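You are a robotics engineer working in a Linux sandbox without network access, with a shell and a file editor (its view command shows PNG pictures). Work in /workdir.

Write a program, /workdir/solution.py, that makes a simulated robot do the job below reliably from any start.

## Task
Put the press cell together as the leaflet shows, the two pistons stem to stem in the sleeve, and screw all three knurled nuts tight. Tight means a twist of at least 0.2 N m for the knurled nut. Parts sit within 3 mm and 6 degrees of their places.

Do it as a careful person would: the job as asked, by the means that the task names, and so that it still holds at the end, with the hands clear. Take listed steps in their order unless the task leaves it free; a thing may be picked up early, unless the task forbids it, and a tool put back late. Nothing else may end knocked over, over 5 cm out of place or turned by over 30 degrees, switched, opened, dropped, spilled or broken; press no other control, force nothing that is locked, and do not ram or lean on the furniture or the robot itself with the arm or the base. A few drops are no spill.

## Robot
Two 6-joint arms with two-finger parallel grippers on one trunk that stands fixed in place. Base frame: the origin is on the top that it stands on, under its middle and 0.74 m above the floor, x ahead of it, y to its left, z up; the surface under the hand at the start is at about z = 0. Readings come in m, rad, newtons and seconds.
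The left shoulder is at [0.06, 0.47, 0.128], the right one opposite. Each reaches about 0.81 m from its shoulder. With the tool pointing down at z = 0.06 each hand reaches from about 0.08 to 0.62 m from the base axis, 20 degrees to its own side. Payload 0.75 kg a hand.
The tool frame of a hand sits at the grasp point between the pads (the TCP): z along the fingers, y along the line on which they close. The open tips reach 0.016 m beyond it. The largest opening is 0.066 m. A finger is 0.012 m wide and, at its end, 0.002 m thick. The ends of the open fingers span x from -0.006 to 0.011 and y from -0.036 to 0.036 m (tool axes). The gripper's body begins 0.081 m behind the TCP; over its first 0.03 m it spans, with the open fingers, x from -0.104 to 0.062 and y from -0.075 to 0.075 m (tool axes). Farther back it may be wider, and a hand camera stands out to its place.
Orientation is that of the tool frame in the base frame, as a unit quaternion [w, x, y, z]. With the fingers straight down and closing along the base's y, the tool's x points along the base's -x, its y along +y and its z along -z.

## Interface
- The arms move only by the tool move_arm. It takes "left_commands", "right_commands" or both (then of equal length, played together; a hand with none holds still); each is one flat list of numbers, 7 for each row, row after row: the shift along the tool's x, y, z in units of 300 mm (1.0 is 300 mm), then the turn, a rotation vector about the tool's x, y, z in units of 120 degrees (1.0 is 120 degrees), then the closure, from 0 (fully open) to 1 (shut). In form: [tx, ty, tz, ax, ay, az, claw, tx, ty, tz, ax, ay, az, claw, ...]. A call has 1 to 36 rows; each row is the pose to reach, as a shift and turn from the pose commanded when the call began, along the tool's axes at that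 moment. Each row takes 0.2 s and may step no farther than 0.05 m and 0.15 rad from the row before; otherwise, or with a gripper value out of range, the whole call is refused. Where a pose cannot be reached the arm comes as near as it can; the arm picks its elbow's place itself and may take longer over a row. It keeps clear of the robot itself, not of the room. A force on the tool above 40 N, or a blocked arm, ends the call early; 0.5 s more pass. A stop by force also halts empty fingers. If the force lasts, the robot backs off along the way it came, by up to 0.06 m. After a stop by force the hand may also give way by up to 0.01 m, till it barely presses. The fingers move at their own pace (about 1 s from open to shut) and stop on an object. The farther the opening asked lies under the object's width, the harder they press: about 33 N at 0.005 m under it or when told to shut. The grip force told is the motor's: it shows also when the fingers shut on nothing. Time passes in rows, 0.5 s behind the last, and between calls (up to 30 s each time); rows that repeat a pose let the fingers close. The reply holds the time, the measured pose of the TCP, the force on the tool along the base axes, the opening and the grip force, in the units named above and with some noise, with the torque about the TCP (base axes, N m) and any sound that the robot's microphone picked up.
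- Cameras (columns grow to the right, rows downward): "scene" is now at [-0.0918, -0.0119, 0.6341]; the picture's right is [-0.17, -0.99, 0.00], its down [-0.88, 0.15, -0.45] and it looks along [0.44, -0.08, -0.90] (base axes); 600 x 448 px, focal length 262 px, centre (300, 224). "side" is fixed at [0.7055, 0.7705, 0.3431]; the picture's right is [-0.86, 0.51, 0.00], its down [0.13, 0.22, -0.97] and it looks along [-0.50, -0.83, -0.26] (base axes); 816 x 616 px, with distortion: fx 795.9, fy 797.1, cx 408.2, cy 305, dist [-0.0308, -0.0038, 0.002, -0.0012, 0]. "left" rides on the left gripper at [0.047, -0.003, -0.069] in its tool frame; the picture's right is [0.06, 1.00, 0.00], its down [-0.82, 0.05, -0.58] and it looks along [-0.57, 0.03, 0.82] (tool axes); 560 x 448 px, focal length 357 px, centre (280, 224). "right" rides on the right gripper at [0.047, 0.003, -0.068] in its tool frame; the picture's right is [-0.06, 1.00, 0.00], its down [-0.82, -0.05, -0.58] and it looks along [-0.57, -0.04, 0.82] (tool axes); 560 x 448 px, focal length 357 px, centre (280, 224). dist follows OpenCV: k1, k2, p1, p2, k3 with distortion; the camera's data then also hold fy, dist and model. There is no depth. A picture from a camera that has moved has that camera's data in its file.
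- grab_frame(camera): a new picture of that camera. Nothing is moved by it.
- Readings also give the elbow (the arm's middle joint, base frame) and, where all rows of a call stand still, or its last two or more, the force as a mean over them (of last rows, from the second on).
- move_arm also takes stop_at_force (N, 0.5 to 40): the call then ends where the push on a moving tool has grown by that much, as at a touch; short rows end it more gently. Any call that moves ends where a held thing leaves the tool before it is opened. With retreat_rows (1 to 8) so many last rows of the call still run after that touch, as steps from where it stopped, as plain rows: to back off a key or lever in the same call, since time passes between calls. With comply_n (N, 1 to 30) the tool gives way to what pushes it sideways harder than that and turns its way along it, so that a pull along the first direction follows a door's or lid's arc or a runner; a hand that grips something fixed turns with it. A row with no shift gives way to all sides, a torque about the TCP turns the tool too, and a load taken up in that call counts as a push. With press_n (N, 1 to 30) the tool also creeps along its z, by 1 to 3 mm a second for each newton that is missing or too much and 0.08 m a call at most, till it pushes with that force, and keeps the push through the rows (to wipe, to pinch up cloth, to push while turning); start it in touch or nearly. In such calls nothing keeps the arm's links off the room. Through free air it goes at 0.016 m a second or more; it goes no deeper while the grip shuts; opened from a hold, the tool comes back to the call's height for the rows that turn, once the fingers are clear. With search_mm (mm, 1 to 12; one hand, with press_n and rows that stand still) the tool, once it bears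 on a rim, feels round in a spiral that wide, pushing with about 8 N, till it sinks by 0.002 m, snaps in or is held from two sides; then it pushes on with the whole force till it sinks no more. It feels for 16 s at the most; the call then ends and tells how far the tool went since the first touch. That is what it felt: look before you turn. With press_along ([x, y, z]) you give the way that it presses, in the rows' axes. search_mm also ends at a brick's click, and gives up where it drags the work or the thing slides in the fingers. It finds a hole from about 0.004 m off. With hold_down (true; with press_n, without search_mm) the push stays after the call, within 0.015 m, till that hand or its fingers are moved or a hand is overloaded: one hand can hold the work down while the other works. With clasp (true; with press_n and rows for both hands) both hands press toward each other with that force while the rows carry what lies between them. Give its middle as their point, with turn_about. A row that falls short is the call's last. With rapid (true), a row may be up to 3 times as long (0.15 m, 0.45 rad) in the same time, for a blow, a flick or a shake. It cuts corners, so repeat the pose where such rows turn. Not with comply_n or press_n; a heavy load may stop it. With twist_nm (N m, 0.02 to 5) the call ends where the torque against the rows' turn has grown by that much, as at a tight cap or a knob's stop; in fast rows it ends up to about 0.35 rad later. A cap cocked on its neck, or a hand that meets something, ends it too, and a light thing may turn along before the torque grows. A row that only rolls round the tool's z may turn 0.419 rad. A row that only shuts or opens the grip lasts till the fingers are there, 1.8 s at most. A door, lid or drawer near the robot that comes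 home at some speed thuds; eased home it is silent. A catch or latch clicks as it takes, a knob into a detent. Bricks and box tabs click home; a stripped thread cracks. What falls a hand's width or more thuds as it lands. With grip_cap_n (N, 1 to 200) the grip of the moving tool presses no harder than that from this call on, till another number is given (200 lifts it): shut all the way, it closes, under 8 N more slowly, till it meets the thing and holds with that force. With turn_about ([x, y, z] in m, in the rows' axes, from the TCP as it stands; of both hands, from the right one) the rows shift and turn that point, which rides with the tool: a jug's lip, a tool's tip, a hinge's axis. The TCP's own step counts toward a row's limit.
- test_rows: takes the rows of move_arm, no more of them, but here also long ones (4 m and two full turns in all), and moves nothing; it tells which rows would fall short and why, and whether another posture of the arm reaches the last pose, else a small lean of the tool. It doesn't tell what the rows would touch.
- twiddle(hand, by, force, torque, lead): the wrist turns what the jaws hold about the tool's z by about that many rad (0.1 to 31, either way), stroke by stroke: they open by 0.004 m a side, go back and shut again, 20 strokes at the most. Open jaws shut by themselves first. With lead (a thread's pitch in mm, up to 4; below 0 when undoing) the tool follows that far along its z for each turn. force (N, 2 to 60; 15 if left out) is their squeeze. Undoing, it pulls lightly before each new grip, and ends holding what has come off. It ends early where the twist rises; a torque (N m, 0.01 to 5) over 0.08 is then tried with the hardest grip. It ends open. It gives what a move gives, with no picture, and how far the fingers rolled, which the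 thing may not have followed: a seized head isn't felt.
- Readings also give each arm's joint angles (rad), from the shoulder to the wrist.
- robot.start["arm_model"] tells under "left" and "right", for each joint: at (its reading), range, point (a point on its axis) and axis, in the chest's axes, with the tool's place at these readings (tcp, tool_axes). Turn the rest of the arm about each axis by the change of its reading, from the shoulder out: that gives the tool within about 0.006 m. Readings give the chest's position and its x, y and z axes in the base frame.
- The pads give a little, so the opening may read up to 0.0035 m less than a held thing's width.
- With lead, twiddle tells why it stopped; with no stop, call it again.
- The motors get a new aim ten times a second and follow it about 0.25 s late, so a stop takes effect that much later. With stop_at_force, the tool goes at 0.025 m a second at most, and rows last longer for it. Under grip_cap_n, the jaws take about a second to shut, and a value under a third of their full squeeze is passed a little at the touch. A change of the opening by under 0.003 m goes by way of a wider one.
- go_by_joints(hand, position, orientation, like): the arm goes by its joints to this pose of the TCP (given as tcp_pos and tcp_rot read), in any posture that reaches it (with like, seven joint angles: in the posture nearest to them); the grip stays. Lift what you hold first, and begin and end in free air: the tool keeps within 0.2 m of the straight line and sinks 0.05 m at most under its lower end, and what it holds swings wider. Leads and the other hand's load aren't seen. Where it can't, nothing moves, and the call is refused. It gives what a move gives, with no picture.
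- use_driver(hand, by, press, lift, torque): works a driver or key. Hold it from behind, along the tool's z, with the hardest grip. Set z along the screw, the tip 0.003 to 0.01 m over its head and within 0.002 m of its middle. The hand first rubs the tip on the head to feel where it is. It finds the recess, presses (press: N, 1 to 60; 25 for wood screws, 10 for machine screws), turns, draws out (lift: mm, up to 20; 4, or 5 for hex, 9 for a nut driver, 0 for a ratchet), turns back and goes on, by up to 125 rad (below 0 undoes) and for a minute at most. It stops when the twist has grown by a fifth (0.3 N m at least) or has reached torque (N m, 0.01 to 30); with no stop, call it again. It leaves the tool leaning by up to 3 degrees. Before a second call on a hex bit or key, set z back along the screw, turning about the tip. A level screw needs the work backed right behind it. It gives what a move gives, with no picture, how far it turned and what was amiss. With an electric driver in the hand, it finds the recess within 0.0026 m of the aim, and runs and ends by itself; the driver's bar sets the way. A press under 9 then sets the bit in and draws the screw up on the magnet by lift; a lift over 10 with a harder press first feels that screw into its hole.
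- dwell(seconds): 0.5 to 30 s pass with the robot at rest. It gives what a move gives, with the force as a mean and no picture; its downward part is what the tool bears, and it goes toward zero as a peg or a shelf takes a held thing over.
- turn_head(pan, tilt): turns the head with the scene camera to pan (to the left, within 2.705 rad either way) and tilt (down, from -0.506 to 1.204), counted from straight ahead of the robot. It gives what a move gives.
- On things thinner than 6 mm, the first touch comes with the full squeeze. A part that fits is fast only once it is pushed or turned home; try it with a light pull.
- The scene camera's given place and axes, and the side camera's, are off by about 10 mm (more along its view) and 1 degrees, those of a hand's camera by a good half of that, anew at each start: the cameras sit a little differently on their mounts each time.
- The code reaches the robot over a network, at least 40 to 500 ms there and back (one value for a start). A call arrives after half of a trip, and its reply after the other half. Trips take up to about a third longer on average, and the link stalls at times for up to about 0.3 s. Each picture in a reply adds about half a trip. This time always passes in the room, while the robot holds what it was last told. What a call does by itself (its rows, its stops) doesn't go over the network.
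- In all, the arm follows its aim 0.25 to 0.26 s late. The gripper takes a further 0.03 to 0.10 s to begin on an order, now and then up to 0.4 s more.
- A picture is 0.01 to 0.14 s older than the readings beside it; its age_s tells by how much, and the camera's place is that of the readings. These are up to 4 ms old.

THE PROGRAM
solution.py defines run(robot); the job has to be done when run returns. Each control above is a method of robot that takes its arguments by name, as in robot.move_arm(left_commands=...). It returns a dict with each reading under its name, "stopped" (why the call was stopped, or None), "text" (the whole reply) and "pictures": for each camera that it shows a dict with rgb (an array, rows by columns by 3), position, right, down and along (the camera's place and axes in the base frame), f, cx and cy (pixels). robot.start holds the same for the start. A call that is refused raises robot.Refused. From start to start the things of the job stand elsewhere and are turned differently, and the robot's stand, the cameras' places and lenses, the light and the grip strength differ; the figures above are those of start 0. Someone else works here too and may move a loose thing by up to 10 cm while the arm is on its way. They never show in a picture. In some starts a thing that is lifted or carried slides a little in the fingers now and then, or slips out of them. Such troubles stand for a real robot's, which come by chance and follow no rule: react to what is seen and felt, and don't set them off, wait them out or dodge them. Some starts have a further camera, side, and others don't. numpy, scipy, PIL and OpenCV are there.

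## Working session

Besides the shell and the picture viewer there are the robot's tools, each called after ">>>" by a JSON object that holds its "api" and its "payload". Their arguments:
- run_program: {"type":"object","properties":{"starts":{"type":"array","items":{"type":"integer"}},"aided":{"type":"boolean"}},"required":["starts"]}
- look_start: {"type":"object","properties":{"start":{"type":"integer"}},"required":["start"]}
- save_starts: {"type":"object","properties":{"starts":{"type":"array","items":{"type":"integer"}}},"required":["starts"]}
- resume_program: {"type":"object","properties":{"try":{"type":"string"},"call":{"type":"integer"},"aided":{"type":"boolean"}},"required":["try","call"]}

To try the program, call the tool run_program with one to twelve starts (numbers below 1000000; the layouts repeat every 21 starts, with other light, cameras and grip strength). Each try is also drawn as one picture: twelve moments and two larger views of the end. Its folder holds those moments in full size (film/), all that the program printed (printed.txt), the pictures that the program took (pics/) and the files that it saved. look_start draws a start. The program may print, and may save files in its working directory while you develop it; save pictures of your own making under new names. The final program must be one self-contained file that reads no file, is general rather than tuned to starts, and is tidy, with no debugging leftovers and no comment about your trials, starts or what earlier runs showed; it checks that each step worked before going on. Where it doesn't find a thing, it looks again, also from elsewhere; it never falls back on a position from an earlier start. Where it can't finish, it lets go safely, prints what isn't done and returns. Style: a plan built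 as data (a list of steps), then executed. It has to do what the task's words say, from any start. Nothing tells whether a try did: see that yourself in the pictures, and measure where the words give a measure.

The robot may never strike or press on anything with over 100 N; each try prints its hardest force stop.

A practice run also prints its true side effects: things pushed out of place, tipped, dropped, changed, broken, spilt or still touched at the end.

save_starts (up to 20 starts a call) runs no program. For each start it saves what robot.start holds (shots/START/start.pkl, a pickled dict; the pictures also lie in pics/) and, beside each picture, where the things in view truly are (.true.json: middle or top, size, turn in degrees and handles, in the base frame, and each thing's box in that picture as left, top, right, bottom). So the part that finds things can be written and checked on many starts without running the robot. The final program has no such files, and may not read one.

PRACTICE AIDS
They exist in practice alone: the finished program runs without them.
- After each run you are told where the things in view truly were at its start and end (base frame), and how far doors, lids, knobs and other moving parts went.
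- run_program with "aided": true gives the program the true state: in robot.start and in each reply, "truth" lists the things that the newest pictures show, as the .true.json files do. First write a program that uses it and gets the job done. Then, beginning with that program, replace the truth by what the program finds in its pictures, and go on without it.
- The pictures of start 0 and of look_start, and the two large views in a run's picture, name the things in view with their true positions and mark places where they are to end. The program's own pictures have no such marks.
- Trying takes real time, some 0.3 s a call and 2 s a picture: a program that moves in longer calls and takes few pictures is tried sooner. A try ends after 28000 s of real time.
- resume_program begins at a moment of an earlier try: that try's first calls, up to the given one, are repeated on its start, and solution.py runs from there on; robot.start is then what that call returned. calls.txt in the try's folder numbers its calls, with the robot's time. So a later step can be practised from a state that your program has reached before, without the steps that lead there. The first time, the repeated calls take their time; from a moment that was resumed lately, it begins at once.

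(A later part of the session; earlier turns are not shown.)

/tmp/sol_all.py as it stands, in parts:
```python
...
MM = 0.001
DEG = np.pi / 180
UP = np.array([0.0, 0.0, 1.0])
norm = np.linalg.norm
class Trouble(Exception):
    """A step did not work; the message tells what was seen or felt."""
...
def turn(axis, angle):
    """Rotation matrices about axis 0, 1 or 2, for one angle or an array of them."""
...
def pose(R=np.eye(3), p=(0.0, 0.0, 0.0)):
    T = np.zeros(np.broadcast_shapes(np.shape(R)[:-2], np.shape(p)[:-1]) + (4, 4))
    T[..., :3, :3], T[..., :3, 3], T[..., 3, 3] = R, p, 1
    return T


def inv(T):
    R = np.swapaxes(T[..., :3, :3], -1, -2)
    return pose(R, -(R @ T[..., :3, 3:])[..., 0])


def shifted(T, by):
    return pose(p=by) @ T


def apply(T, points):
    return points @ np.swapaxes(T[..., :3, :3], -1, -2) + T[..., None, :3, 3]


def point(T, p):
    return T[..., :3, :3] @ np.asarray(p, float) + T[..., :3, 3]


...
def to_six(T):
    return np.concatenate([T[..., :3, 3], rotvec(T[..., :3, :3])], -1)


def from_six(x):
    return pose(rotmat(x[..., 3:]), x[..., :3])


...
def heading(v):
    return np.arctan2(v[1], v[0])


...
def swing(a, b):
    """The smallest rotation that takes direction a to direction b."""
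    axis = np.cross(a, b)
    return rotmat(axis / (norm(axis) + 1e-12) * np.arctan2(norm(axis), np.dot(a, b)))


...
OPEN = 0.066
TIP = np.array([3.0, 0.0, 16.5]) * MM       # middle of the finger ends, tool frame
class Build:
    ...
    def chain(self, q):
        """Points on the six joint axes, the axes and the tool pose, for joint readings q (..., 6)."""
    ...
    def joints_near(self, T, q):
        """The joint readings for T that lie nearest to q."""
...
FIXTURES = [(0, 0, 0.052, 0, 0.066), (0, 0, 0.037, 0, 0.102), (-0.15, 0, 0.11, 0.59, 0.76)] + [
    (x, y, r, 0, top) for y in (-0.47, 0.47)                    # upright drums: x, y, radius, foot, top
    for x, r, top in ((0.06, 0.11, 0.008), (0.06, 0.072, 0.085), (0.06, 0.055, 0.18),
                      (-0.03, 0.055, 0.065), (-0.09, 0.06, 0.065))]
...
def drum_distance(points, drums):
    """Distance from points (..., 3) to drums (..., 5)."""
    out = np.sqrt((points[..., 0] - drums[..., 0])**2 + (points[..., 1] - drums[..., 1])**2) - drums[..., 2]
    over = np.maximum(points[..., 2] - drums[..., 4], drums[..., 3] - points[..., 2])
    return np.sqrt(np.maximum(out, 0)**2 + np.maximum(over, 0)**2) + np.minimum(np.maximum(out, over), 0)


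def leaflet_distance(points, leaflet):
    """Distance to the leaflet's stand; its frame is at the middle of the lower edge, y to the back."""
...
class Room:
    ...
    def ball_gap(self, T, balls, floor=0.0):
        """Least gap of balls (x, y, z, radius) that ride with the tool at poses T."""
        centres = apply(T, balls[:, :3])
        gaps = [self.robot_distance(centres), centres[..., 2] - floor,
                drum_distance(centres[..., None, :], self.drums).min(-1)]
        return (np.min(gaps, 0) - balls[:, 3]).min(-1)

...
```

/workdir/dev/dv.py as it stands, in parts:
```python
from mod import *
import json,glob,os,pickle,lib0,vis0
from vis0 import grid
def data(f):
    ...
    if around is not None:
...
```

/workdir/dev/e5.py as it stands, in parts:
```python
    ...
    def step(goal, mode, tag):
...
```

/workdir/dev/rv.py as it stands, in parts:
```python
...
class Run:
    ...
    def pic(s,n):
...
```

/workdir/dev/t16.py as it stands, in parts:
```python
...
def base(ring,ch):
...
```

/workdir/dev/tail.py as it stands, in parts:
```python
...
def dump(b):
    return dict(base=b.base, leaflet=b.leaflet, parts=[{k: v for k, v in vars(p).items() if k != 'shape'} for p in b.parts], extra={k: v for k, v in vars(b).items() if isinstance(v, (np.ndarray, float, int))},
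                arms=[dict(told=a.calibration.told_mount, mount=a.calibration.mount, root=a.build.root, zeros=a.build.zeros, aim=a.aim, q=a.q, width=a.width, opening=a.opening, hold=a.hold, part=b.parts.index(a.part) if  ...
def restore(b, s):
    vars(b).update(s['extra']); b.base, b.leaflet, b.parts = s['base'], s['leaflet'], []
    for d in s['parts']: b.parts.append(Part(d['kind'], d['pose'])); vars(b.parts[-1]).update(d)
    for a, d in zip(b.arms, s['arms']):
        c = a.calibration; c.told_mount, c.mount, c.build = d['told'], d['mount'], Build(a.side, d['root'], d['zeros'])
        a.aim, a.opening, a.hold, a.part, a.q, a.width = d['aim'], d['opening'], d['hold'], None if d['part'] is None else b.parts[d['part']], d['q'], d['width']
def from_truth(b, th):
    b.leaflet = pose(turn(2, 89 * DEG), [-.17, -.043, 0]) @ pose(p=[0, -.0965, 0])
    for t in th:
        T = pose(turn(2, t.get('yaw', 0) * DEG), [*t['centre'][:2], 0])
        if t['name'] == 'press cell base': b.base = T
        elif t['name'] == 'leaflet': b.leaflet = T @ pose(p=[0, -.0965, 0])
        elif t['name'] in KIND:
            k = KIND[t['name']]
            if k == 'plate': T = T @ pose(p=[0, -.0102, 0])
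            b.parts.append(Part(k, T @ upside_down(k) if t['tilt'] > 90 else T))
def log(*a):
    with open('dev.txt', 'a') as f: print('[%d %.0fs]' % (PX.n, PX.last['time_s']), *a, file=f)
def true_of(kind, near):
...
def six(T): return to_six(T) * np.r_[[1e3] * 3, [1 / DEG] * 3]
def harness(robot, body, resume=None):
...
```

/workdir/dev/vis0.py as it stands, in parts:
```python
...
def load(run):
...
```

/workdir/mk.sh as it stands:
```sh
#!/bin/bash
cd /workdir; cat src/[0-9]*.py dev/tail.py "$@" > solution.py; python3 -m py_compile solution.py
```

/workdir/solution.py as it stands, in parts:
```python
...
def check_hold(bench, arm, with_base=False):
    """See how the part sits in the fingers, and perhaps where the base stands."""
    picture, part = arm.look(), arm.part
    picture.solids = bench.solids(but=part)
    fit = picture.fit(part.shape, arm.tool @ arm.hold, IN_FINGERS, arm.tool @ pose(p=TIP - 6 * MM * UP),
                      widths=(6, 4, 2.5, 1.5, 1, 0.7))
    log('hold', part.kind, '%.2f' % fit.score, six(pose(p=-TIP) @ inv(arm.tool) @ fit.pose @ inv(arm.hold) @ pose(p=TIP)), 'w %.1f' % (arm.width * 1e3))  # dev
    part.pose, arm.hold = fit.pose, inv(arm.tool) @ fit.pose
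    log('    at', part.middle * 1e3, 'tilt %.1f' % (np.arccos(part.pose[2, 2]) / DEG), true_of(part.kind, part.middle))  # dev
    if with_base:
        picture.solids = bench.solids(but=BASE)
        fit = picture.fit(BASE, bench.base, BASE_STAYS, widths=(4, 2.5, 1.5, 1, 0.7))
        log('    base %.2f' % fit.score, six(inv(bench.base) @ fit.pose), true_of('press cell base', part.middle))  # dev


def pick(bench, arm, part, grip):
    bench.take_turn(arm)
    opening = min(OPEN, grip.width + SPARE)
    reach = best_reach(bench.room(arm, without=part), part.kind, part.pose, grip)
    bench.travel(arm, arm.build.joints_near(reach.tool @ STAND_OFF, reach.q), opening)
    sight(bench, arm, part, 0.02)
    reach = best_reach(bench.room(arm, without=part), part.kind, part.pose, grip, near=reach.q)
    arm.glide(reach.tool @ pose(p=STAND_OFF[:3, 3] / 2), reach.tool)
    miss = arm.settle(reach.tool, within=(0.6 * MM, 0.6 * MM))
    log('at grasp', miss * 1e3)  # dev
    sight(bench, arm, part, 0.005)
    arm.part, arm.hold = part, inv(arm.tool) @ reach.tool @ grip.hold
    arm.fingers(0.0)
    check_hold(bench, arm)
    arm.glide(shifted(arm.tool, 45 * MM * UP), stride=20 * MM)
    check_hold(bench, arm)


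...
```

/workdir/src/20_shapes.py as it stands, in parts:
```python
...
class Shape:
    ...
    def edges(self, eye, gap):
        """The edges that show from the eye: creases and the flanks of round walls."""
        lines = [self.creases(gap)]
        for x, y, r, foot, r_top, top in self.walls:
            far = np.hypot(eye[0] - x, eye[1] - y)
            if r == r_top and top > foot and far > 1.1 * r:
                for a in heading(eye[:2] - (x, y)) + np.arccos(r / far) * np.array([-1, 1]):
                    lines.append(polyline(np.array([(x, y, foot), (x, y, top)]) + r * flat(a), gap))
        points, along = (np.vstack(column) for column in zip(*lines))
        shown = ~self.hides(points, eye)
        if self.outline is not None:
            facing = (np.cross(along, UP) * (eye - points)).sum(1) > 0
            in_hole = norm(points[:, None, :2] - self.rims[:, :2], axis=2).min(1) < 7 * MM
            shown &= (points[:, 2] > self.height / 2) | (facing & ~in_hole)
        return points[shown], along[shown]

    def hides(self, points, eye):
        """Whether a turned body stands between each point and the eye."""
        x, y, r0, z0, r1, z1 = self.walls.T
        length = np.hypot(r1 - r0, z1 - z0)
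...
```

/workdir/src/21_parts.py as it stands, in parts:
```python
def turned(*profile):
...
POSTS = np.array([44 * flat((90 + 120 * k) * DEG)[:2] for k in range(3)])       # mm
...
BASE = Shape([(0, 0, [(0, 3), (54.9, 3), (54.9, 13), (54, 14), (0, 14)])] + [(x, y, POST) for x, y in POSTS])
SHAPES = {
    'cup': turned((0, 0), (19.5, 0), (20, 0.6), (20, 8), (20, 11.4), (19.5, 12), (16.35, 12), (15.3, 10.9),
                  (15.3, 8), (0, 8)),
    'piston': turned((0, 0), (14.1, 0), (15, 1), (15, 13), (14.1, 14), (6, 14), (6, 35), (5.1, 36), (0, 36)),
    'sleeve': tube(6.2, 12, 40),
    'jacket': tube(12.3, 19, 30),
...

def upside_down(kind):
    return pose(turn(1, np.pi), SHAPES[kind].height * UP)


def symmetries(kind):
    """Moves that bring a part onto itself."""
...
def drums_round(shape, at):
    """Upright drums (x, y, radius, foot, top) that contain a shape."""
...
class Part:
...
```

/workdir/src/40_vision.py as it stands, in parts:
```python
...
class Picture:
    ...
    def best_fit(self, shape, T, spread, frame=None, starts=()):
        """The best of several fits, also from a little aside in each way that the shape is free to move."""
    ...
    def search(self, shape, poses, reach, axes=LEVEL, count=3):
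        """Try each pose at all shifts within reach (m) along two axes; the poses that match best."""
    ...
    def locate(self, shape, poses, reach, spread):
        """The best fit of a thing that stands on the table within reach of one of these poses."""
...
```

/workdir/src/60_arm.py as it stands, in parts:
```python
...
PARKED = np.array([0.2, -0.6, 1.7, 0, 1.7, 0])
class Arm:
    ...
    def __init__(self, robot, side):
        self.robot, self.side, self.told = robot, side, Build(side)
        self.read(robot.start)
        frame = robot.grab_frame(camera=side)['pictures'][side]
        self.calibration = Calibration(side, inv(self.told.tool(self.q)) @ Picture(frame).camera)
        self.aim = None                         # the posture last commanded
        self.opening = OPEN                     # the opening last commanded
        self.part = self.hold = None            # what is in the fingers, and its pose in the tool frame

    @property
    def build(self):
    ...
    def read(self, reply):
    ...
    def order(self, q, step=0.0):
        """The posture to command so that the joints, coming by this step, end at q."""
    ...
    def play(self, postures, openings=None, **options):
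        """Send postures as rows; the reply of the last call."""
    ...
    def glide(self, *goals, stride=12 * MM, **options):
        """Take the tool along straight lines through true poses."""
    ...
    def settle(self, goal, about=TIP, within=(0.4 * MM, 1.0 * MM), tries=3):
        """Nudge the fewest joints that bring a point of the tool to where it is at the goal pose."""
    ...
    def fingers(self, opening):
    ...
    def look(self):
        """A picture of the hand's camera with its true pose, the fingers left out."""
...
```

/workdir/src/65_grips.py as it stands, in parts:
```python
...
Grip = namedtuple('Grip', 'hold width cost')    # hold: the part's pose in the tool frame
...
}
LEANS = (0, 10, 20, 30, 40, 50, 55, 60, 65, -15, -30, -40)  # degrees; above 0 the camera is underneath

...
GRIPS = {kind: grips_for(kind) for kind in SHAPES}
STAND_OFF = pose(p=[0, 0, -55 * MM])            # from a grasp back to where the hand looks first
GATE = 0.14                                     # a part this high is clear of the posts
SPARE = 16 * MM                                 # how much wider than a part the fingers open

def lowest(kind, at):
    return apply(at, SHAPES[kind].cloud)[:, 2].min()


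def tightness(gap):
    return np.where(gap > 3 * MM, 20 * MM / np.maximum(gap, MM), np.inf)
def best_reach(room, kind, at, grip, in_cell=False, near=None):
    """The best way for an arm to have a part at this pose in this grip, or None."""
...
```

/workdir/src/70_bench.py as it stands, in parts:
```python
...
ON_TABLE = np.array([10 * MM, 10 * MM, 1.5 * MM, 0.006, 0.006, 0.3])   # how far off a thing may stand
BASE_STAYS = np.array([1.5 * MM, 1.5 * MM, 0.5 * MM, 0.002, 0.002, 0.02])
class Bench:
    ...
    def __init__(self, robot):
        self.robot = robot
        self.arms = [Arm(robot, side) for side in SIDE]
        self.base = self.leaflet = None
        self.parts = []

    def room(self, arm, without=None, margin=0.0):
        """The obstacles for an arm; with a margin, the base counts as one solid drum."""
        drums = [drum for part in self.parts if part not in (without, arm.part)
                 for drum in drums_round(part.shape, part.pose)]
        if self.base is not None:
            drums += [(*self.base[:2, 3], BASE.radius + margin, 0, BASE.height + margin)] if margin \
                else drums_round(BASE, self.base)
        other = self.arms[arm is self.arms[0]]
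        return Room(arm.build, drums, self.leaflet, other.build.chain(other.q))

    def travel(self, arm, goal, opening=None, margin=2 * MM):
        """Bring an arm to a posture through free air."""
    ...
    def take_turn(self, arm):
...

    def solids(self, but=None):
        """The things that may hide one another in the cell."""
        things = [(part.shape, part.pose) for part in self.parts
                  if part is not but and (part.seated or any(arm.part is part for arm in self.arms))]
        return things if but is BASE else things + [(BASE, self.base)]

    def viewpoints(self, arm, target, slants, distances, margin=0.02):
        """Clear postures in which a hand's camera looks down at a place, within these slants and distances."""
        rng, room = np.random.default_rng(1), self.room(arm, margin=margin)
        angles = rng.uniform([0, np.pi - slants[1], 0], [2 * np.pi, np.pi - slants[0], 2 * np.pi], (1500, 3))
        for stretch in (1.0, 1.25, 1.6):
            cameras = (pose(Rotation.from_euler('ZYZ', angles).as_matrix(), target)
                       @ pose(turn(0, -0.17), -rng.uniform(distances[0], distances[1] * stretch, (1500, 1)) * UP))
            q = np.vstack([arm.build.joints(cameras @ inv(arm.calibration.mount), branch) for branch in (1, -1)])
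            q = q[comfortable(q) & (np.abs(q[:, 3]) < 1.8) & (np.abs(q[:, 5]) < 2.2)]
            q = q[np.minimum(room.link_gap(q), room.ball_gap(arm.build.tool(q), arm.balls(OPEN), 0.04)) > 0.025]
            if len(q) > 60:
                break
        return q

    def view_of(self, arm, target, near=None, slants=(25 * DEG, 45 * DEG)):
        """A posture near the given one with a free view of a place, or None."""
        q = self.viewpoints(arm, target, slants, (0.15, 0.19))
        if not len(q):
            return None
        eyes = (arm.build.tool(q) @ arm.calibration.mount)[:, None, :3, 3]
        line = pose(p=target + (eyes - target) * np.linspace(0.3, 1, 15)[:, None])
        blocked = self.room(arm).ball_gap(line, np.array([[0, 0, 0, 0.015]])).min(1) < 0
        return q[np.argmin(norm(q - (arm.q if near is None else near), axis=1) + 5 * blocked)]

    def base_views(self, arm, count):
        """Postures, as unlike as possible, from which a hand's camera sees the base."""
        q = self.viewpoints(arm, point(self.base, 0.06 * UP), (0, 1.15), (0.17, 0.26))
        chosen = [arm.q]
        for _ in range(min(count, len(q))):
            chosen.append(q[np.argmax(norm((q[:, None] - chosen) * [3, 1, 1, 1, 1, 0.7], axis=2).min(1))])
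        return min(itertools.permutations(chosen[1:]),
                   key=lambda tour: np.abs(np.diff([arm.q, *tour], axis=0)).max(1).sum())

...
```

View /workdir/v/a.png

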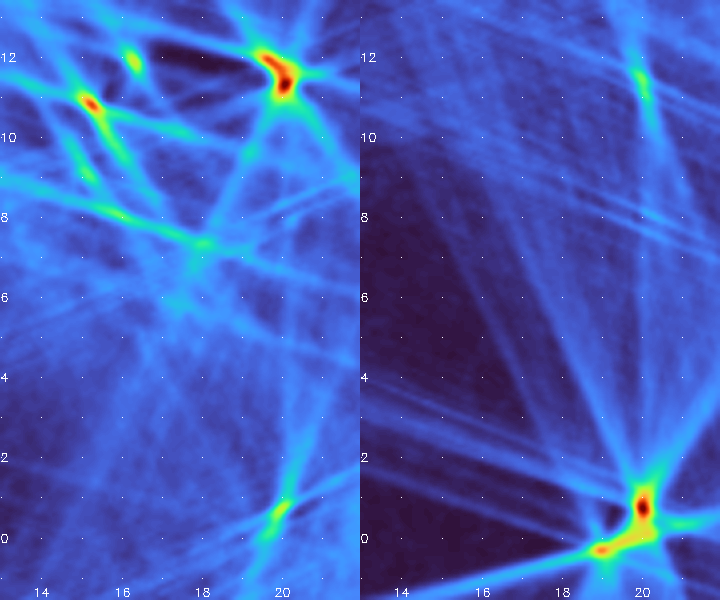

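```bash
cd /workdir && python3 - <<'EOF'
s=open('src/21_parts.py').read()
i=s.index("    'cup': turned("); j=s.index("    'piston': turned")
s=s[:i]+"""    'cup': turned((0, 0), (19.1, 0), (20, 0.9), (20, 11.35), (19.5, 12), (16.35, 12), (15.3, 10.85),
                  (15.3, 8.3), (0, 8.3)),
"""+s[j:]
s=s.replace('''def upside_down(kind):''','''# The tilts (degrees) at which a part can rest on the table; a piston can also rest on head and stem.
TILTS = {'cup': (0, 180, 90), 'piston': (0, 180, 90, 112.2), 'sleeve': (0, 90), 'jacket': (0, 90),
         'nut': (0, 180, 90), 'plate': (0,)}


def lowest(kind, at):
    return apply(at, SHAPES[kind].cloud)[:, 2].min()


def resting(kind, spot, tilt, bearing=0.0):
    """The pose of a part that rests on the table with its middle over a spot."""
    T = pose(turn(2, bearing) @ turn(1, tilt * DEG), [*spot[:2], 0]) @ pose(p=-SHAPES[kind].height / 2 * UP)
    return shifted(T, -lowest(kind, T) * UP)


def upside_down(kind):''')
s=s.replace(")])])\n\n\n# The tilts",")])])\n# The tilts")
open('src/21_parts.py','w').write(s)

s=open('src/40_vision.py').read()
s+='''
    def track(self, shape, T, spread, frame=None):
        """The best fit of a thing that is expected at T."""
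        starts = self.search(shape, [T], 2 * MM + 2 * max(spread[:3]), self.camera[:3, :2].T)
        return self.best_fit(shape, T, spread, pose(p=T[:3, 3]) if frame is None else frame, starts)
'''
open('src/40_vision.py','w').write(s)

s=open('src/65_grips.py').read()
s=s.replace('''def lowest(kind, at):
    return apply(at, SHAPES[kind].cloud)[:, 2].min()


''','')
s=s.replace("LEANS = (0, 10, 20, 30, 40, 50, 55, 60, 65, -15, -30, -40)  # degrees; above 0 the camera is underneath",
"LEANS = (0, 10, 20, 30, 40, 50, 55, 60, 65, -15, -25, -30, -35, -40)    # degrees; above 0 the camera is beneath")
open('src/65_grips.py','w').write(s)

s=open('src/70_bench.py').read()
i=s.index('    def solids'); j=s.index('    def viewpoints')
s=s[:i]+'''    def solids(self, but=None):
        """The things that may hide one another."""
        things = [(part.shape, part.pose) for part in self.parts if part is not but]
        return things if but is BASE else things + [(BASE, self.base)]

    def free_spots(self, kind):
        """A few roomy places on the table, for the left arm, the right arm and both."""
        grid = np.stack(np.meshgrid(np.arange(0.1, 0.5, 0.02), np.arange(-0.5, 0.51, 0.02), [0.01]), -1).reshape(-1, 3)
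        inside = np.array([cv2.pointPolygonTest(self.table, spot[:2] / MM, True) * MM for spot in grid])
        drums = np.array(FIXTURES + [(*self.base[:2, 3], BASE.radius + 0.04, 0, BASE.height)]
                         + [drum for part in self.parts for drum in drums_round(part.shape, part.pose)])
        clear = np.min([drum_distance(grid[:, None], drums).min(1), inside + 0.03,
                        leaflet_distance(grid, self.leaflet) - 0.03], 0)
        wishes = np.array([(0.25, 0, 0), (0.3, 0.17, 0), (0.3, -0.17, 0), (0.42, 0.33, 0), (0.42, -0.33, 0)])
        best = np.unique((np.minimum(clear, 0.09) - 0.25 * norm(grid - wishes[:, None], axis=2)).argmax(1))
        return grid[best[clear[best] > SHAPES[kind].radius + 0.02]]

'''+s[j:]
s=s.replace("        self.base = self.leaflet = None\n","        self.base = self.leaflet = None\n        self.table = None                       # outline (mm) of the area that is known to be table\n")
open('src/70_bench.py','w').write(s)
EOF
cat > src/75_routes.py <<'EOF'


# ---------------------------------------------------------------- from the table to the seat

Leg = namedtuple('Leg', 'part arm grip rest')   # rest: where it is put down, or None for its seat
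REGRASP_COST = 25


def first_leg(bench, kind, seat):
    """The first move on the best route of a part to its seat, by way of the table where it has to be
    turned over or passed to the other arm."""
    parts = [part for part in bench.parts if part.kind == kind and not part.seated]
    parts = [part for part in parts if bench.in_cell(part.middle)] or parts
    holds = list(itertools.product(bench.arms, GRIPS[kind]))

    def costs(at, part=None):
        rooms = {arm: bench.room(arm, without=part, alone=True) for arm in bench.arms}
        reaches = [best_reach(rooms[arm], kind, at, grip, bench.in_cell(at[:3, 3])) for arm, grip in holds]
        return [reach.cost + grip.cost / 2 if reach else np.inf for reach, (_, grip) in zip(reaches, holds)]

    starts, rests = np.array([costs(part.pose, part) for part in parts]), [None]
    stops, onward = np.array([costs(bench.base @ seat)]), np.zeros(1)
    if np.isinf(starts + stops).all():
        for spot in bench.free_spots(kind):
            bearings = [heading(sign * (spot - arm.build.root[:3, 3])) for arm in bench.arms for sign in (1, -1)]
            rests += [resting(kind, spot, tilt, bearing) for tilt in TILTS[kind][:3]
                      for bearing in (bearings if tilt == 90 or kind == 'plate' else [0])]
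        stops = np.vstack([stops, *(costs(rest) for rest in rests[1:])])
        between = (stops[:, None] + stops).min(2) + REGRASP_COST
        onward = np.r_[0, between[1:, 0]]
        for _ in range(3):
            onward = np.minimum(onward, (between + onward).min(1))
    totals = starts[:, None] + stops + onward[:, None]
    if np.isinf(totals).all():
        raise Trouble(f'no arm can bring a {kind} to its seat')
    part, stop, hold = np.unravel_index(totals.argmin(), totals.shape)
    log('leg', kind, parts[part].middle * 1e3, holds[hold][0].side, 'grip', hold % len(GRIPS[kind]) // len(LEANS), LEANS[hold % len(GRIPS[kind]) % len(LEANS)], 'cost %.1f %.1f %.1f' % (starts[part, hold], stops[stop, hold], onward[stop]), rests[stop] if rests[stop] is None else (rests[stop][:3, 3] * 1e3, rests[stop][:3, 2]))  # dev
    return Leg(parts[part], *holds[hold], rests[stop])
EOF
cat > src/80_handling.py <<'EOF'


# ---------------------------------------------------------------- handling the parts

SEEN = 0.45                                     # the least score of a fit that is believed
STAYS = np.array([1.2 * MM, 1.2 * MM, 0.8 * MM, 0.005, 0.005, 0.02])    # how far off a thing just seen may be
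HELD_FAST = np.array([0.6 * MM, 0.4 * MM, 0.6 * MM, 0.01, 0.012, 0.01])
HELD_LOOSELY = np.array([4 * MM, 0.5 * MM, 4 * MM, 0.02, 0.12, 0.02])
PADS = pose(p=TIP - 6 * MM * UP)


def sight(bench, arm, part, near=False):
    """Measure where a part stands, from close by or from a viewpoint."""
    picture = arm.look()
    picture.solids = bench.solids(but=part)
    if near or bench.in_cell(part.middle):
        fit = picture.track(part.shape, part.pose, STAYS)
    else:
        upright = abs(part.pose[2, 2]) > 0.9 and part.kind != 'plate'
        turns = pose(turn(2, np.array([0] if upright else range(-20, 21, 4)) * DEG), part.middle)
        fit = picture.locate(part.shape, turns @ shifted(part.pose, -part.middle), 20 * MM, ON_TABLE)
    log('sight', part.kind, '%.2f' % fit.score, fit.points, (fit.pose[:3, 3] - part.pose[:3, 3]) * 1e3, Part(part.kind, fit.pose).middle * 1e3, true_of(part.kind, part.middle))  # dev
    if fit.score > SEEN:
        part.pose = fit.pose
    elif not near or fit.points > 100:
        bench.lose(part)
        raise Trouble(f'the {part.kind} is not where it was seen last')


def check_grip(bench, arm):
    if arm.width < 5 * MM:
        kind = arm.part.kind
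        bench.lose(arm.part)
        raise Trouble(f'the {kind} is not in the fingers')


def check_hold(bench, arm):
    """See how the part sits in the fingers; the picture."""
    check_grip(bench, arm)
    picture, part = arm.look(), arm.part
    picture.solids = bench.solids(but=part)
    pads, expected = arm.tool @ PADS, arm.tool @ arm.hold
    fit = picture.track(part.shape, expected, HELD_FAST, pads)
    swung = pads @ pose(turn(1, np.arange(-15, 16, 3) * DEG)) @ inv(pads) @ expected
    slid = picture.best_fit(part.shape, expected, HELD_LOOSELY, pads,
                            picture.search(part.shape, swung, 10 * MM, pads[:3, [0, 2]].T, count=6))
    log('hold', part.kind, '%.2f' % fit.score, fit.points, six(inv(pads) @ fit.pose @ inv(expected) @ pads), 'loose %.2f' % slid.score, six(inv(pads) @ slid.pose @ inv(expected) @ pads), 'w %.1f' % (arm.width * 1e3))  # dev
    if slid.score > fit.score + 0.07:
        fit = slid
    if fit.score > SEEN:
        arm.hold = inv(arm.tool) @ fit.pose
    part.pose = arm.tool @ arm.hold
    log('    at', part.middle * 1e3, 'tilt %.1f' % (np.arccos(part.pose[2, 2]) / DEG), true_of(part.kind, part.middle))  # dev
    return picture


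def check_base(bench, picture):
    """Measure the base once more, so that it and the hand are known in the same picture."""
    picture.solids = bench.solids(but=BASE)
    fit = picture.track(BASE, bench.base, BASE_STAYS)
    log('    base %.2f' % fit.score, fit.points, six(pose(p=-bench.base[:3, 3]) @ fit.pose @ inv(bench.base) @ pose(p=bench.base[:3, 3])), fit.pose[:3, 3] * 1e3, true_of('press cell base', bench.base[:3, 3]))  # dev
    if fit.score > SEEN:
        bench.move_base(fit.pose)


def pick(bench, arm, part, grip):
    """Take a part from the table, or from where it sits amiss in the cell, and lift it."""
    in_cell = bench.in_cell(part.middle)
    opening = min(OPEN, grip.width + (SPARE / 2 if in_cell else SPARE))

    def grasp(near=None):
        reach = best_reach(bench.room(arm, without=part), part.kind, part.pose, grip, in_cell, near)
        if reach is None:
            raise Trouble(f'the {part.kind} cannot be gripped as planned')
        return reach

    def before(tool):
        return shifted(tool, (GATE - lowest(part.kind, part.pose)) * UP) if in_cell else tool @ STAND_OFF

    bench.take_turn(arm)
    reach = grasp()
    if not in_cell:
        bench.go_and_see(arm, part.middle, reach.q)
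        sight(bench, arm, part)
        reach = grasp(reach.q)
    bench.travel(arm, arm.build.joints_near(before(reach.tool), reach.q), opening)
    was = part.middle
    if not in_cell:
        sight(bench, arm, part, near=True)
    tool = shifted(reach.tool, part.middle - was)
    arm.glide(before(tool), tool)
    miss = arm.settle(tool, within=(0.6 * MM, 0.6 * MM))
    log('at grasp', miss * 1e3)  # dev
    sight(bench, arm, part, near=True)
    held = inv(arm.tool) @ part.pose
    arm.fingers(0.0)
    if abs(arm.width - grip.width + 1.5 * MM) > 3.5 * MM:
        arm.fingers(opening)
        arm.glide(before(tool))
        raise Trouble(f'the fingers did not close on the {part.kind} as expected')
    arm.part, arm.hold, arm.grip = part, centred(part.kind, held, grip), grip
    arm.glide(shifted(arm.tool, (before(tool)[2, 3] - tool[2, 3] if in_cell else 45 * MM) * UP), stride=20 * MM)
    check_hold(bench, arm)


def centred(kind, held, grip):
    """The pose in the tool frame that a part takes when the fingers close on it."""
    ideal = grip.hold @ inv(symmetries(kind))
    move = to_six(inv(PADS) @ held @ inv(ideal) @ PADS)
    if kind == 'plate':
        move = move[np.argmin(norm(move[:, 3:], axis=1))]
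        return PADS @ from_six(move * [1, 0, 1, 0, 1, 0]) @ inv(PADS) @ grip.hold
    axis = held[:3, 2] * [1, 0, 1]
    return pose(swing(held[:3, 2], axis / norm(axis)) @ held[:3, :3], held[:3, 3] * [1, 0, 1])


def bring(bench, arm, at, height, in_cell=False):
    """Carry the part to that height over a pose; the pose, turned as the hand will have it."""
    reach = best_reach(bench.room(arm), arm.part.kind, at, arm.grip._replace(hold=arm.hold), in_cell, arm.q)
    if reach is None:
        raise Trouble(f'the {arm.part.kind} cannot be placed as it sits in the fingers')
    bench.travel(arm, arm.build.joints_near(shifted(reach.tool, height * UP), reach.q))
    return reach.tool @ arm.hold


def let_go(arm, spare):
    part, arm.part = arm.part, None
    part.pose = arm.tool @ arm.hold
    arm.play([arm.order(arm.q)] * 2)
    arm.fingers(min(OPEN, arm.grip.width + spare))


def put_down(bench, arm, rest):
    part, rest = arm.part, bring(bench, arm, rest, 45 * MM)
    check_hold(bench, arm)
    arm.glide(shifted(rest, 3 * MM * UP) @ inv(arm.hold))
    arm.settle(shifted(rest, -0.5 * MM * UP) @ inv(arm.hold), within=(3 * MM, 0.5 * MM), tries=2)
    log('put at', six(inv(rest) @ arm.tool @ arm.hold))  # dev
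    let_go(arm, SPARE)
    part.pose = shifted(rest, (part.pose[:3, 3] - rest[:3, 3]) * [1, 1, 0])
    arm.look(); log('left at', part.middle * 1e3, true_of(part.kind, part.middle))  # dev
    arm.glide(arm.tool @ STAND_OFF, stride=15 * MM)
    arm.look(); log('left at', part.middle * 1e3, true_of(part.kind, part.middle))  # dev


class Seating:
    """A held part on its way down into its seat."""

    def __init__(self, bench, arm, step):
        self.bench, self.arm, self.entry, self.part = bench, arm, step.entry, arm.part
        self.gate = GATE - lowest(step.kind, step.seat)
        self.seat = inv(bench.base) @ bring(bench, arm, bench.base @ step.seat, self.gate, in_cell=True)
        self.nose = point(inv(self.seat), [*self.seat[:2, 3], lowest(step.kind, self.seat)])
        self.measure()
        arm.glide(self.above(self.gate), self.above(self.entry + 4 * MM))

    def measure(self):
        check_base(self.bench, check_hold(self.bench, self.arm))

    def above(self, height):
        """The tool pose that has the part at this height over its seat."""
        return shifted(self.bench.base @ self.seat, height * UP) @ inv(self.arm.hold)

    @property
    def offset(self):
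        return point(self.arm.tool @ self.arm.hold, self.nose) - point(self.bench.base @ self.seat, self.nose)

    def line_up(self):
        self.measure()
        self.arm.settle(self.above(self.entry + 2 * MM), point(self.arm.hold, self.nose), tries=4)
        log('settled', self.offset * 1e3)  # dev

    def lower(self, height, stride=3 * MM):
        reply = self.arm.glide(self.above(height), stride=stride)
        log('pushed', '%.0f' % (height * 1e3), self.offset * 1e3, reply[f'{self.arm.side}_wrist_force'])  # dev
        return self.offset[2]

    def leave(self):
        self.arm.glide(shifted(self.arm.tool, self.gate * UP), stride=20 * MM)


def insert(bench, arm, step):
    """Lower the held part into its seat, and let go once it has entered."""
    seating = Seating(bench, arm, step)
    for _ in range(3):
        seating.line_up()
        if seating.lower(step.entry - 8 * MM, 2 * MM) < max(step.entry - 4 * MM, step.entry / 2):
            break
        arm.glide(seating.above(step.entry + 4 * MM))
    else:
        raise Trouble(f'the {step.kind} does not enter its seat')
    if step.entry > 8 * MM:
        seating.lower(-2 * MM)
    let_go(arm, SPARE / 2)
    seating.leave()


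def check_seated(bench, arm, part, step):
    """Look from the side whether a part sits in its seat."""
    seat = bench.base @ step.seat
    bench.go_and_see(arm, Part(part.kind, seat).middle, slants=(50 * DEG, 68 * DEG))
    picture = arm.look()
    check_base(bench, picture)
    seat = bench.base @ step.seat
    picture.solids = bench.solids(but=part)
    middle = pose(p=Part(part.kind, seat).middle)
    home = picture.track(part.shape, seat, np.array([0.4 * MM] * 3 + [0.008] * 3), middle)
    free = picture.track(part.shape, seat, np.array([3 * MM] * 3 + [0.1, 0.1, 0.01]), middle)
    log('seated? %.2f' % home.score, home.points, 'free %.2f' % free.score, six(inv(middle) @ free.pose @ inv(seat) @ middle), true_of(part.kind, part.middle), true_of('press cell base', part.middle))  # dev
    part.pose, part.seated = seat, True
EOF
python3 - <<'EOF'
s=open('/workdir/src/70_bench.py').read()
s=s.replace('''    def room(self, arm, without=None, margin=0.0):
        """The obstacles for an arm; with a margin, the base counts as one solid drum."""''','''    def in_cell(self, place):
        return norm(place[:2] - self.base[:2, 3]) < BASE.radius

    def lose(self, part):
        self.parts.remove(part)
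        for arm in self.arms:
            if arm.part is part:
                arm.part = None

    def move_base(self, to):
        for part in self.parts:
            if part.seated:
                part.pose = to @ inv(self.base) @ part.pose
        self.base = to

    def room(self, arm, without=None, margin=0.0, alone=False):
        """The obstacles for an arm. With a margin, the base counts as one solid drum; alone, the other arm
        counts as parked."""''')
s=s.replace("other.build.chain(other.q))","other.build.chain(PARKED if alone else other.q))")
i=s.index('    def view_of'); j=s.index('    def base_views')
s=s[:i]+'''    def go_and_see(self, arm, target, near=None, slants=(25 * DEG, 45 * DEG)):
        """Bring a hand's camera to a free view of a place, in a posture near the given one."""
        q = self.viewpoints(arm, target, slants, (0.15, 0.19))
        if not len(q):
            raise Trouble(f'the {arm.side} camera cannot be brought to see the place')
        eyes = (arm.build.tool(q) @ arm.calibration.mount)[:, None, :3, 3]
        line = pose(p=target + (eyes - target) * np.linspace(0.25, 1, 25)[:, None])
        blocked = self.room(arm).ball_gap(line, np.array([[0, 0, 0, 0.015]])).min(1) < 0
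        self.travel(arm, q[np.argmin(norm(q - (arm.q if near is None else near), axis=1) + 5 * blocked)], OPEN)

'''+s[j:]
open('/workdir/src/70_bench.py','w').write(s)
s=open('/workdir/src/60_arm.py').read()
s=s.replace("        self.part = self.hold = None            # what is in the fingers, and its pose in the tool frame\n","        self.part = self.grip = None            # what is in the fingers, and how it was taken\n        self.hold = None                        # its pose in the tool frame\n")
open('/workdir/src/60_arm.py','w').write(s)
s=open('/workdir/dev/tail.py').read()
s=s.replace("hold=a.hold,","hold=a.hold, grip=a.grip and tuple(a.grip),")
s=s.replace("        a.aim, a.opening,","        a.grip = d.get('grip') and Grip(*d['grip'])\n        a.aim, a.opening,")
s=s.replace("def log(*a):","def hull(b): b.table = cv2.convexHull((np.array([p.middle[:2] for p in b.parts] + [b.base[:2, 3], (0, .47), (0, -.47), (.16, .47), (.16, -.47)]) / MM).astype(np.float32))\ndef log(*a):")
open('/workdir/dev/tail.py','w').write(s)
EOF
cat > src/90_plan.py <<'EOF'


# ---------------------------------------------------------------- the plan

# seat: the part's pose on the base; entry: how far above that it meets its counterpart
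Step = namedtuple('Step', 'name kind seat entry action')


def at_height(z, xy=(0, 0)):
    return pose(p=np.array([*xy, z]) * MM)


PLAN = [
    Step('lower cup, open side up, in the ring', 'cup', at_height(14), 3 * MM, insert),
    Step('lower piston, stem up, in the cup', 'piston', at_height(22), 4 * MM, insert),
    Step('sleeve over the stem', 'sleeve', at_height(36), 22 * MM, insert),
    Step('jacket over the sleeve', 'jacket', at_height(36), 40 * MM, insert),
    Step('upper piston, stem down, in the sleeve', 'piston', at_height(58) @ upside_down('piston'), 18 * MM, insert),
    Step('upper cup, open side down, on the piston', 'cup', at_height(90) @ upside_down('cup'), 4 * MM, insert),
    Step('top plate over the three posts', 'plate', at_height(102.3), 22 * MM, insert),
] + [Step(f'nut {k + 1} screwed tight', 'nut', at_height(114.3, post), 10 * MM, None)
     for k, post in enumerate(POSTS)]
EOF
cat > dev/e9.py <<'EOF'
def body(b):
    hull(b)
    for st in PLAN[:4]:
        p = [p for p in b.parts if p.kind == st.kind and p.seated][0]; p.pose = b.base @ st.seat
    for st in PLAN[4:7]:
        while True:
            t = time.time(); leg = first_leg(b, st.kind, st.seat); log('planned in %.0f s' % (time.time() - t))
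            pick(b, leg.arm, leg.part, leg.grip)
            if leg.rest is None: break
            put_down(b, leg.arm, leg.rest)
        insert(b, leg.arm, st); check_seated(b, leg.arm, leg.part, st)
    st = PLAN[7]; leg = first_leg(b, st.kind, st.seat); pick(b, leg.arm, leg.part, leg.grip)
    s = Seating(b, leg.arm, st); s.line_up(); s.measure()
def run(robot): harness(robot, body, ('011_start3', 142))
EOF
./mk.sh dev/e9.py
```

```text
(no output)
```

>>> {"api": "resume_program", "payload": {"try": "011_start3", "call": 142, "aided": true}}

```text
start 3: the program ran to its end; ended at 414 s after 54 calls; force stops 0; side effects: none; picture: runs/013_start3/film.png
truly, at the start (base frame, m): press cell base middle [0.269, -0.036, 0.062], turned -57.0 degrees; insulating cup middle [0.231, 0.08, 0.006], turned 35.0 degrees; cell piston middle [0.074, -0.061, 0.018], turned 171.0 degrees; pellet sleeve middle [0.132, 0.107, 0.02], turned -4.0 degrees; steel jacket middle [0.112, 0.269, 0.015], turned -6.0 degrees; cell piston middle [0.436, -0.277, 0.018], turned -89.0 degrees; insulating cup middle [0.346, -0.136, 0.006], turned -53.0 degrees; three-armed top plate middle [0.18, -0.255, 0.006], turned -47.0 degrees; knurled nut middle [0.284, -0.342, 0.009], turned 114.0 degrees; knurled nut middle [0.464, -0.089, 0.009], turned -31.0 degrees; knurled nut middle [0.251, -0.178, 0.009], turned -164.0 degrees; leaflet middle [0.503, 0.101, 0.133], turned -48.0 degrees
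truly, at the end (base frame, m): press cell base middle [0.269, -0.036, 0.062], turned -57.0 degrees; insulating cup middle [0.269, -0.036, 0.02], turned 88.0 degrees; cell piston middle [0.269, -0.037, 0.04], turned -178.0 degrees; pellet sleeve middle [0.269, -0.037, 0.056], turned -138.0 degrees; steel jacket middle [0.27, -0.037, 0.051], turned -137.0 degrees; cell piston middle [0.269, -0.037, 0.076], turned -82.0 degrees; insulating cup middle [0.346, -0.136, 0.006], turned -53.0 degrees; three-armed top plate middle [0.18, -0.255, 0.006], turned -47.0 degrees; knurled nut middle [0.284, -0.342, 0.009], turned 114.0 degrees; knurled nut middle [0.464, -0.089, 0.009], turned -31.0 degrees; knurled nut middle [0.251, -0.178, 0.009], turned -164.0 degrees; leaflet middle [0.503, 0.101, 0.133], turned -48.0 degrees
Traceback (most recent call last):
  File "solution.py", line 1421, in harness
    try: body(b)
         ~~~~^^^
  File "solution.py", line 1431, in body
    pick(b, leg.arm, leg.part, leg.grip)
    ~~~~^^^^^^^^^^^^^^^^^^^^^^^^^^^^^^^^
  File "solution.py", line 1224, in pick
    sight(bench, arm, part, near=True)
    ~~~~~^^^^^^^^^^^^^^^^^^^^^^^^^^^^^
  File "solution.py", line 1162, in sight
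    raise Trouble(f'the {part.kind} is not where it was seen last')
<run_path>.Trouble: the cup is not where it was seen last
```

```bash
cd /workdir; cat > dt.sh <<'EOF'
#!/bin/bash
# dt.sh run [grep pattern]
sed -E 's/array\(//g; s/\]\),/]/g; s/ +/ /g; s/\[ /[/g; s/ \]/]/g; s/\. / /g; s/\.\]/]/g' /workdir/runs/$1*/dev.txt | grep -E "${2:-.}" | cut -c1-${W:-200}
EOF
chmod +x dt.sh; ./dt.sh 013
```

```text
[144 302s] leg piston [436 -277 18] right grip 0 -30 cost 2.6 2.9 31.1 ([353.9, -228.5, 15] [-0.8, -0.6, 0]))
[144 302s] planned in 5 s
[147 320s] sight piston 0.67 274 [-0.7 0.8 0] [435.3 -276.2 18] ([436., -277., 18] 0, -89.0)
[149 323s] sight piston 0.69 293 [0.2 -0.5 0.1] [435.5 -276.7 18.1] ([436., -277., 18] 0, -89.0)
[153 331s] at grasp [0.3 0.2 1.1]
[154 331s] sight piston 0.83 280 [-0.1 -0.2 -0.9] [435.4 -277 17.2] ([436., -277., 18] 0, -89.0)
[157 335s] hold piston 0.89 149 [-0.2 0.6 0.4 -0.2 0.1 -0.1] loose 0.91 [-0.3 0.6 0.7 -0.2 0.1 -0.1] w 11.0
[157 335s] at [435.9 -276 63.3] tilt 0.2 ([436., -276., 64] 0, -90.0)
[159 341s] hold piston 0.62 151 [-0.3 -0 0.7 -0 -0.1 -0] loose 0.69 [-0.8 -0 1.7 -0 0.1 -0] w 11.0
[159 341s] at [342.4 -240.6 56.6] tilt 89.7 ([341., -242., 58] 90, -51.0)
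[161 345s] put at [0.4 -0.1 1.1 0.1 0.2 0]
[164 348s] left at [339.3 -240.9 15] ([341., -245., 15] 90, -50.0)
[166 351s] left at [339.3 -240.9 15] ([341., -245., 15] 90, -50.0)
[166 351s] leg piston [339.3 -240.9 15] right grip 2 50 cost 2.9 3.2 0.0 None
[166 351s] planned in 0 s
[168 357s] sight piston 0.67 191 [2.1 -4.2 -0] [341.6 -245.3 15] ([341., -245., 15] 90, -50.0)
[170 361s] sight piston 0.79 313 [-0 0.3 -0.7] [341.4 -244.8 14.3] ([341., -245., 15] 90, -50.0)
[173 367s] at grasp [-0.4 -0.1 0.1]
[174 367s] sight piston 0.77 454 [-0.2 -0 0] [341.3 -244.8 14.3] ([341., -245., 15] 90, -50.0)
[177 371s] hold piston 0.80 367 [0.2 0.6 0.3 -0.4 0.1 0.5] loose 0.82 [0.1 0.5 0.4 -0.5 0.2 0.6] w 28.8
[177 371s] at [342.1 -244.7 58.3] tilt 90.0 ([342., -245., 59] 90, -51.0)
[179 378s] hold piston 0.80 367 [0 0 0 -0.1 -0.1 0.1] loose 0.80 [0 0 0 -0.1 -0.2 0.1] w 28.8
[179 378s] at [268.4 -36.2 157] tilt 179.7 ([269., -36., 157] 180, -82.0)
[179 378s] base 0.65 199 [-0.4 -0.2 0 0 0 0] [268.6 -36.2 0] ([269., -36., 62] 0, -57.0)
[181 382s] hold piston 0.75 152 [-0 -0 -0 -0.1 -0.2 0.1] loose 0.76 [-0 -0 -0 -0.1 -0.3 0.1] w 28.8
[181 382s] at [268.9 -37.3 94.5] tilt 179.7 ([269., -37., 95] 180, -82.0)
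[181 382s] base 0.69 664 [0 -0.1 -0.1 0 -0 0.1] [268.6 -36.3 -0.1] ([269., -36., 62] 0, -57.0)
[185 390s] settled [0.1 -0.6 20.6]
[186 392s] pushed 10 [0.4 -0.6 10.6] [-0.7, -10.4, -4.0]
[187 395s] pushed -2 [0.6 -1 0.5] [-0.3, 6.0, 2.7]
[192 403s] base 0.71 820 [0.7 0.1 0.3 0 0 -0.1] [269.3 -36.2 0.2] ([269., -36., 62] 0, -57.0)
[192 403s] seated? 0.71 154 free 0.73 [-0 -0.6 -0.1 0.4 0.3 0] ([269., -37., 76] 180, -82.0) ([269., -36., 62] 0, -57.0)
[192 403s] leg cup [346 -136 6] right grip 1 -15 cost 3.2 2.6 0.0 None
[192 403s] planned in 1 s
[194 410s] sight cup 0.59 203 [-0.1 -0.3 1.2] [345.9 -136.3 7.2] ([346., -136., 6] 180, -53.0)
[196 414s] sight cup 0.44 270 [-0.5 0.5 -0.1] [345.4 -135.8 7.1] ([346., -136., 6] 180, -53.0)
[196 414s] Traceback (most recent call last):
 File "solution.py", line 1421, in harness
 try: body(b)
 ~~~~^^^
 File "solution.py", line 1431, in body
 pick(b, leg.arm, leg.part, leg.grip)
 ~~~~^^^^^^^^^^^^^^^^^^^^^^^^^^^^^^^^
 File "solution.py", line 1224, in pick
 sight(bench, arm, part, near=True)
 ~~~~~^^^^^^^^^^^^^^^^^^^^^^^^^^^^^
 File "solution.py", line 1162, in sight
 raise Trouble(f'the {part.kind} is not where it was seen last')
<run_path>.Trouble: the cup is not where it was seen last
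```

```bash
cd /workdir && python3 - <<'EOF'
s=open('src/20_shapes.py').read()
s=s.replace('''            shown &= (points[:, 2] > self.height / 2) | (facing & ~in_hole)
''','''            shown &= (points[:, 2] > self.height / 2) | (facing & ~in_hole)
        else:                                   # creases within the contour are often faint: take fewer
            spare = shown & (np.arange(len(points)) % 3 > 0) & (along[:, 2] == 0)
            behind = points[spare] + (points[spare] - eye) * 0.5 * MM / norm(eye)
            shown[spare] = ~self.hides(behind, eye)
''')
open('src/20_shapes.py','w').write(s)
EOF
cd dev; cat > t28.py <<'EOF'
from rv import *
V=pickle.load(open('/tmp/v12.pkl','rb')); R={st:Run(f'012_start{st}') for st in (6,8,11,12,19)}; S={}
for st,n,k,T,P,F,how in V:
    p=R[st].pic(n)
    f=p.locate(SHAPES[k],[T],.02,ON_TABLE) if how=='view' else p.track(SHAPES[k],F,STAYS)
    g=p.locate(SHAPES[k],[shifted(T,[.045,0,0])],.02,ON_TABLE) if how=='view' else p.track(SHAPES[k],shifted(F,[.008,.008,0]),STAYS)
    S.setdefault((k,how),[]).append('%.2f/%.2f'%(f.score,g.score))
for k,v in S.items(): print(k,*v)
r=Run('013'); p=r.pic(196); print(p.track(SHAPES['cup'],resting('cup',(.346,-.136),180),STAYS)[:2])
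EOF
timeout 300 python3 t28.py; cd ..; cat > dev/e9.py <<'EOF'
def body(b):
    hull(b); p = [p for p in b.parts if b.in_cell(p.middle) and not p.seated][0]; p.pose = b.base @ PLAN[4].seat; p.seated = True
    for st in PLAN[5:7]:
        while True:
            t = time.time(); leg = first_leg(b, st.kind, st.seat); log('planned in %.0f s' % (time.time() - t))
            pick(b, leg.arm, leg.part, leg.grip)
            if leg.rest is None: break
            put_down(b, leg.arm, leg.rest)
        insert(b, leg.arm, st); check_seated(b, leg.arm, leg.part, st)
    st = PLAN[7]; leg = first_leg(b, st.kind, st.seat); pick(b, leg.arm, leg.part, leg.grip)
    s = Seating(b, leg.arm, st); s.line_up(); s.measure()
def run(robot): harness(robot, body, ('013_start3', 192))
EOF
./mk.sh dev/e9.py
```

```text
('cup', 'view') 0.70/0.16 0.73/0.11 0.84/0.15 0.82/0.14 0.82/0.17 0.79/0.15 0.69/0.15 0.81/0.15 0.80/0.10 0.75/0.25
('cup', 'standoff') 0.73/0.18 0.73/0.15 0.87/0.47 0.81/0.33 0.83/0.26 0.76/0.25 0.29/0.21 0.82/0.13 0.76/0.38 0.76/0.38
('nut', 'view') 0.73/0.23 0.71/0.21 0.75/0.19 0.80/0.08 0.83/0.22 0.81/0.25 0.82/0.23 0.81/0.29 0.79/0.22 0.82/0.25 0.80/0.27 0.80/0.07 0.80/0.10 0.77/0.09 0.76/0.20
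('plate', 'view') 0.81/0.27 0.86/0.36 0.86/0.15 0.85/0.19 0.86/0.34
('piston', 'view') 0.67/0.13 0.67/0.15 0.61/0.12 0.84/0.16 0.83/0.12 0.80/0.14 0.85/0.18 0.84/0.18 0.63/0.10 0.75/0.17
('sleeve', 'view') 0.76/0.20 0.71/0.22 0.82/0.21 0.77/0.20 0.76/0.15
('jacket', 'view') 0.73/0.06 0.83/0.19 0.80/0.15 0.81/0.20 0.75/0.17
(array([[-1.    ,  0.    , -0.0001,  0.3453],
       [ 0.    ,  1.    , -0.0001, -0.1359],
       [ 0.0001, -0.0001, -1.    ,  0.012 ],
       [ 0.    ,  0.    ,  0.    ,  1.    ]]), np.float64(0.6651023990671499))
```

>>> {"api": "resume_program", "payload": {"try": "013_start3", "call": 192, "aided": true}}

```text
start 3: the program ran to its end; ended at 405 s after 2 calls; force stops 0; side effects: none; picture: runs/014_start3/film.png
truly, at the start (base frame, m): press cell base middle [0.269, -0.036, 0.062], turned -57.0 degrees; insulating cup middle [0.231, 0.08, 0.006], turned 35.0 degrees; cell piston middle [0.074, -0.061, 0.018], turned 171.0 degrees; pellet sleeve middle [0.132, 0.107, 0.02], turned -4.0 degrees; steel jacket middle [0.112, 0.269, 0.015], turned -6.0 degrees; cell piston middle [0.436, -0.277, 0.018], turned -89.0 degrees; insulating cup middle [0.346, -0.136, 0.006], turned -53.0 degrees; three-armed top plate middle [0.18, -0.255, 0.006], turned -47.0 degrees; knurled nut middle [0.284, -0.342, 0.009], turned 114.0 degrees; knurled nut middle [0.464, -0.089, 0.009], turned -31.0 degrees; knurled nut middle [0.251, -0.178, 0.009], turned -164.0 degrees; leaflet middle [0.503, 0.101, 0.133], turned -48.0 degrees
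truly, at the end (base frame, m): press cell base middle [0.269, -0.036, 0.062], turned -57.0 degrees; insulating cup middle [0.269, -0.036, 0.02], turned 88.0 degrees; cell piston middle [0.269, -0.037, 0.04], turned -178.0 degrees; pellet sleeve middle [0.269, -0.037, 0.056], turned -138.0 degrees; steel jacket middle [0.27, -0.037, 0.051], turned -137.0 degrees; cell piston middle [0.269, -0.037, 0.076], turned -82.0 degrees; insulating cup middle [0.346, -0.136, 0.006], turned -53.0 degrees; three-armed top plate middle [0.18, -0.255, 0.006], turned -47.0 degrees; knurled nut middle [0.284, -0.342, 0.009], turned 114.0 degrees; knurled nut middle [0.464, -0.089, 0.009], turned -31.0 degrees; knurled nut middle [0.251, -0.178, 0.009], turned -164.0 degrees; leaflet middle [0.503, 0.101, 0.133], turned -48.0 degrees
Traceback (most recent call last):
  File "solution.py", line 1425, in harness
    try: body(b)
         ~~~~^^^
  File "solution.py", line 1429, in body
    hull(b); p = [p for p in b.parts if b.in_cell(p.middle) and not p.seated][0]; p.pose = b.base @ PLAN[4].seat; p.seated = True
                 ~~~~~~~~~~~~~~~~~~~~~~~~~~~~~~~~~~~~~~~~~~~~~~~~~~~~~~~~~~~~^^^
IndexError: list index out of range
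```

```bash
cd /workdir; ./dt.sh 014
```

```text
[194 404s] Traceback (most recent call last):
 File "solution.py", line 1425, in harness
 try: body(b)
 ~~~~^^^
 File "solution.py", line 1429, in body
 hull(b); p = [p for p in b.parts if b.in_cell(p.middle) and not p.seated][0]; p.pose = b.base @ PLAN[4].seat; p.seated = True
 ~~~~~~~~~~~~~~~~~~~~~~~~~~~~~~~~~~~~~~~~~~~~~~~~~~~~~~~~~~~~^^^
IndexError: list index out of range
```

```bash
cd /workdir && cat > dev/e9.py <<'EOF'
def body(b):
    hull(b)
    for st in PLAN[5:7]:
        while True:
            t = time.time(); leg = first_leg(b, st.kind, st.seat); log('planned in %.0f s' % (time.time() - t))
            pick(b, leg.arm, leg.part, leg.grip)
            if leg.rest is None: break
            put_down(b, leg.arm, leg.rest)
        insert(b, leg.arm, st); check_seated(b, leg.arm, leg.part, st)
    st = PLAN[7]; leg = first_leg(b, st.kind, st.seat); pick(b, leg.arm, leg.part, leg.grip); a = leg.arm
    s = Seating(b, a, st); s.line_up(); s.measure(); s.lower(st.entry - 5 * MM, 2 * MM); s.measure()
    for by in (6, 31, 31):
        r = a.read(PX.twiddle(hand=a.side, by=by, lead=1.25, torque=0.3)); a.look(); log(r['text'], a.q, s.offset * 1e3, true_of('nut', a.part.middle), true_of('press cell base', a.part.middle))
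def run(robot): harness(robot, body, ('013_start3', 192))
EOF
./mk.sh dev/e9.py
```

```text
(no output)
```

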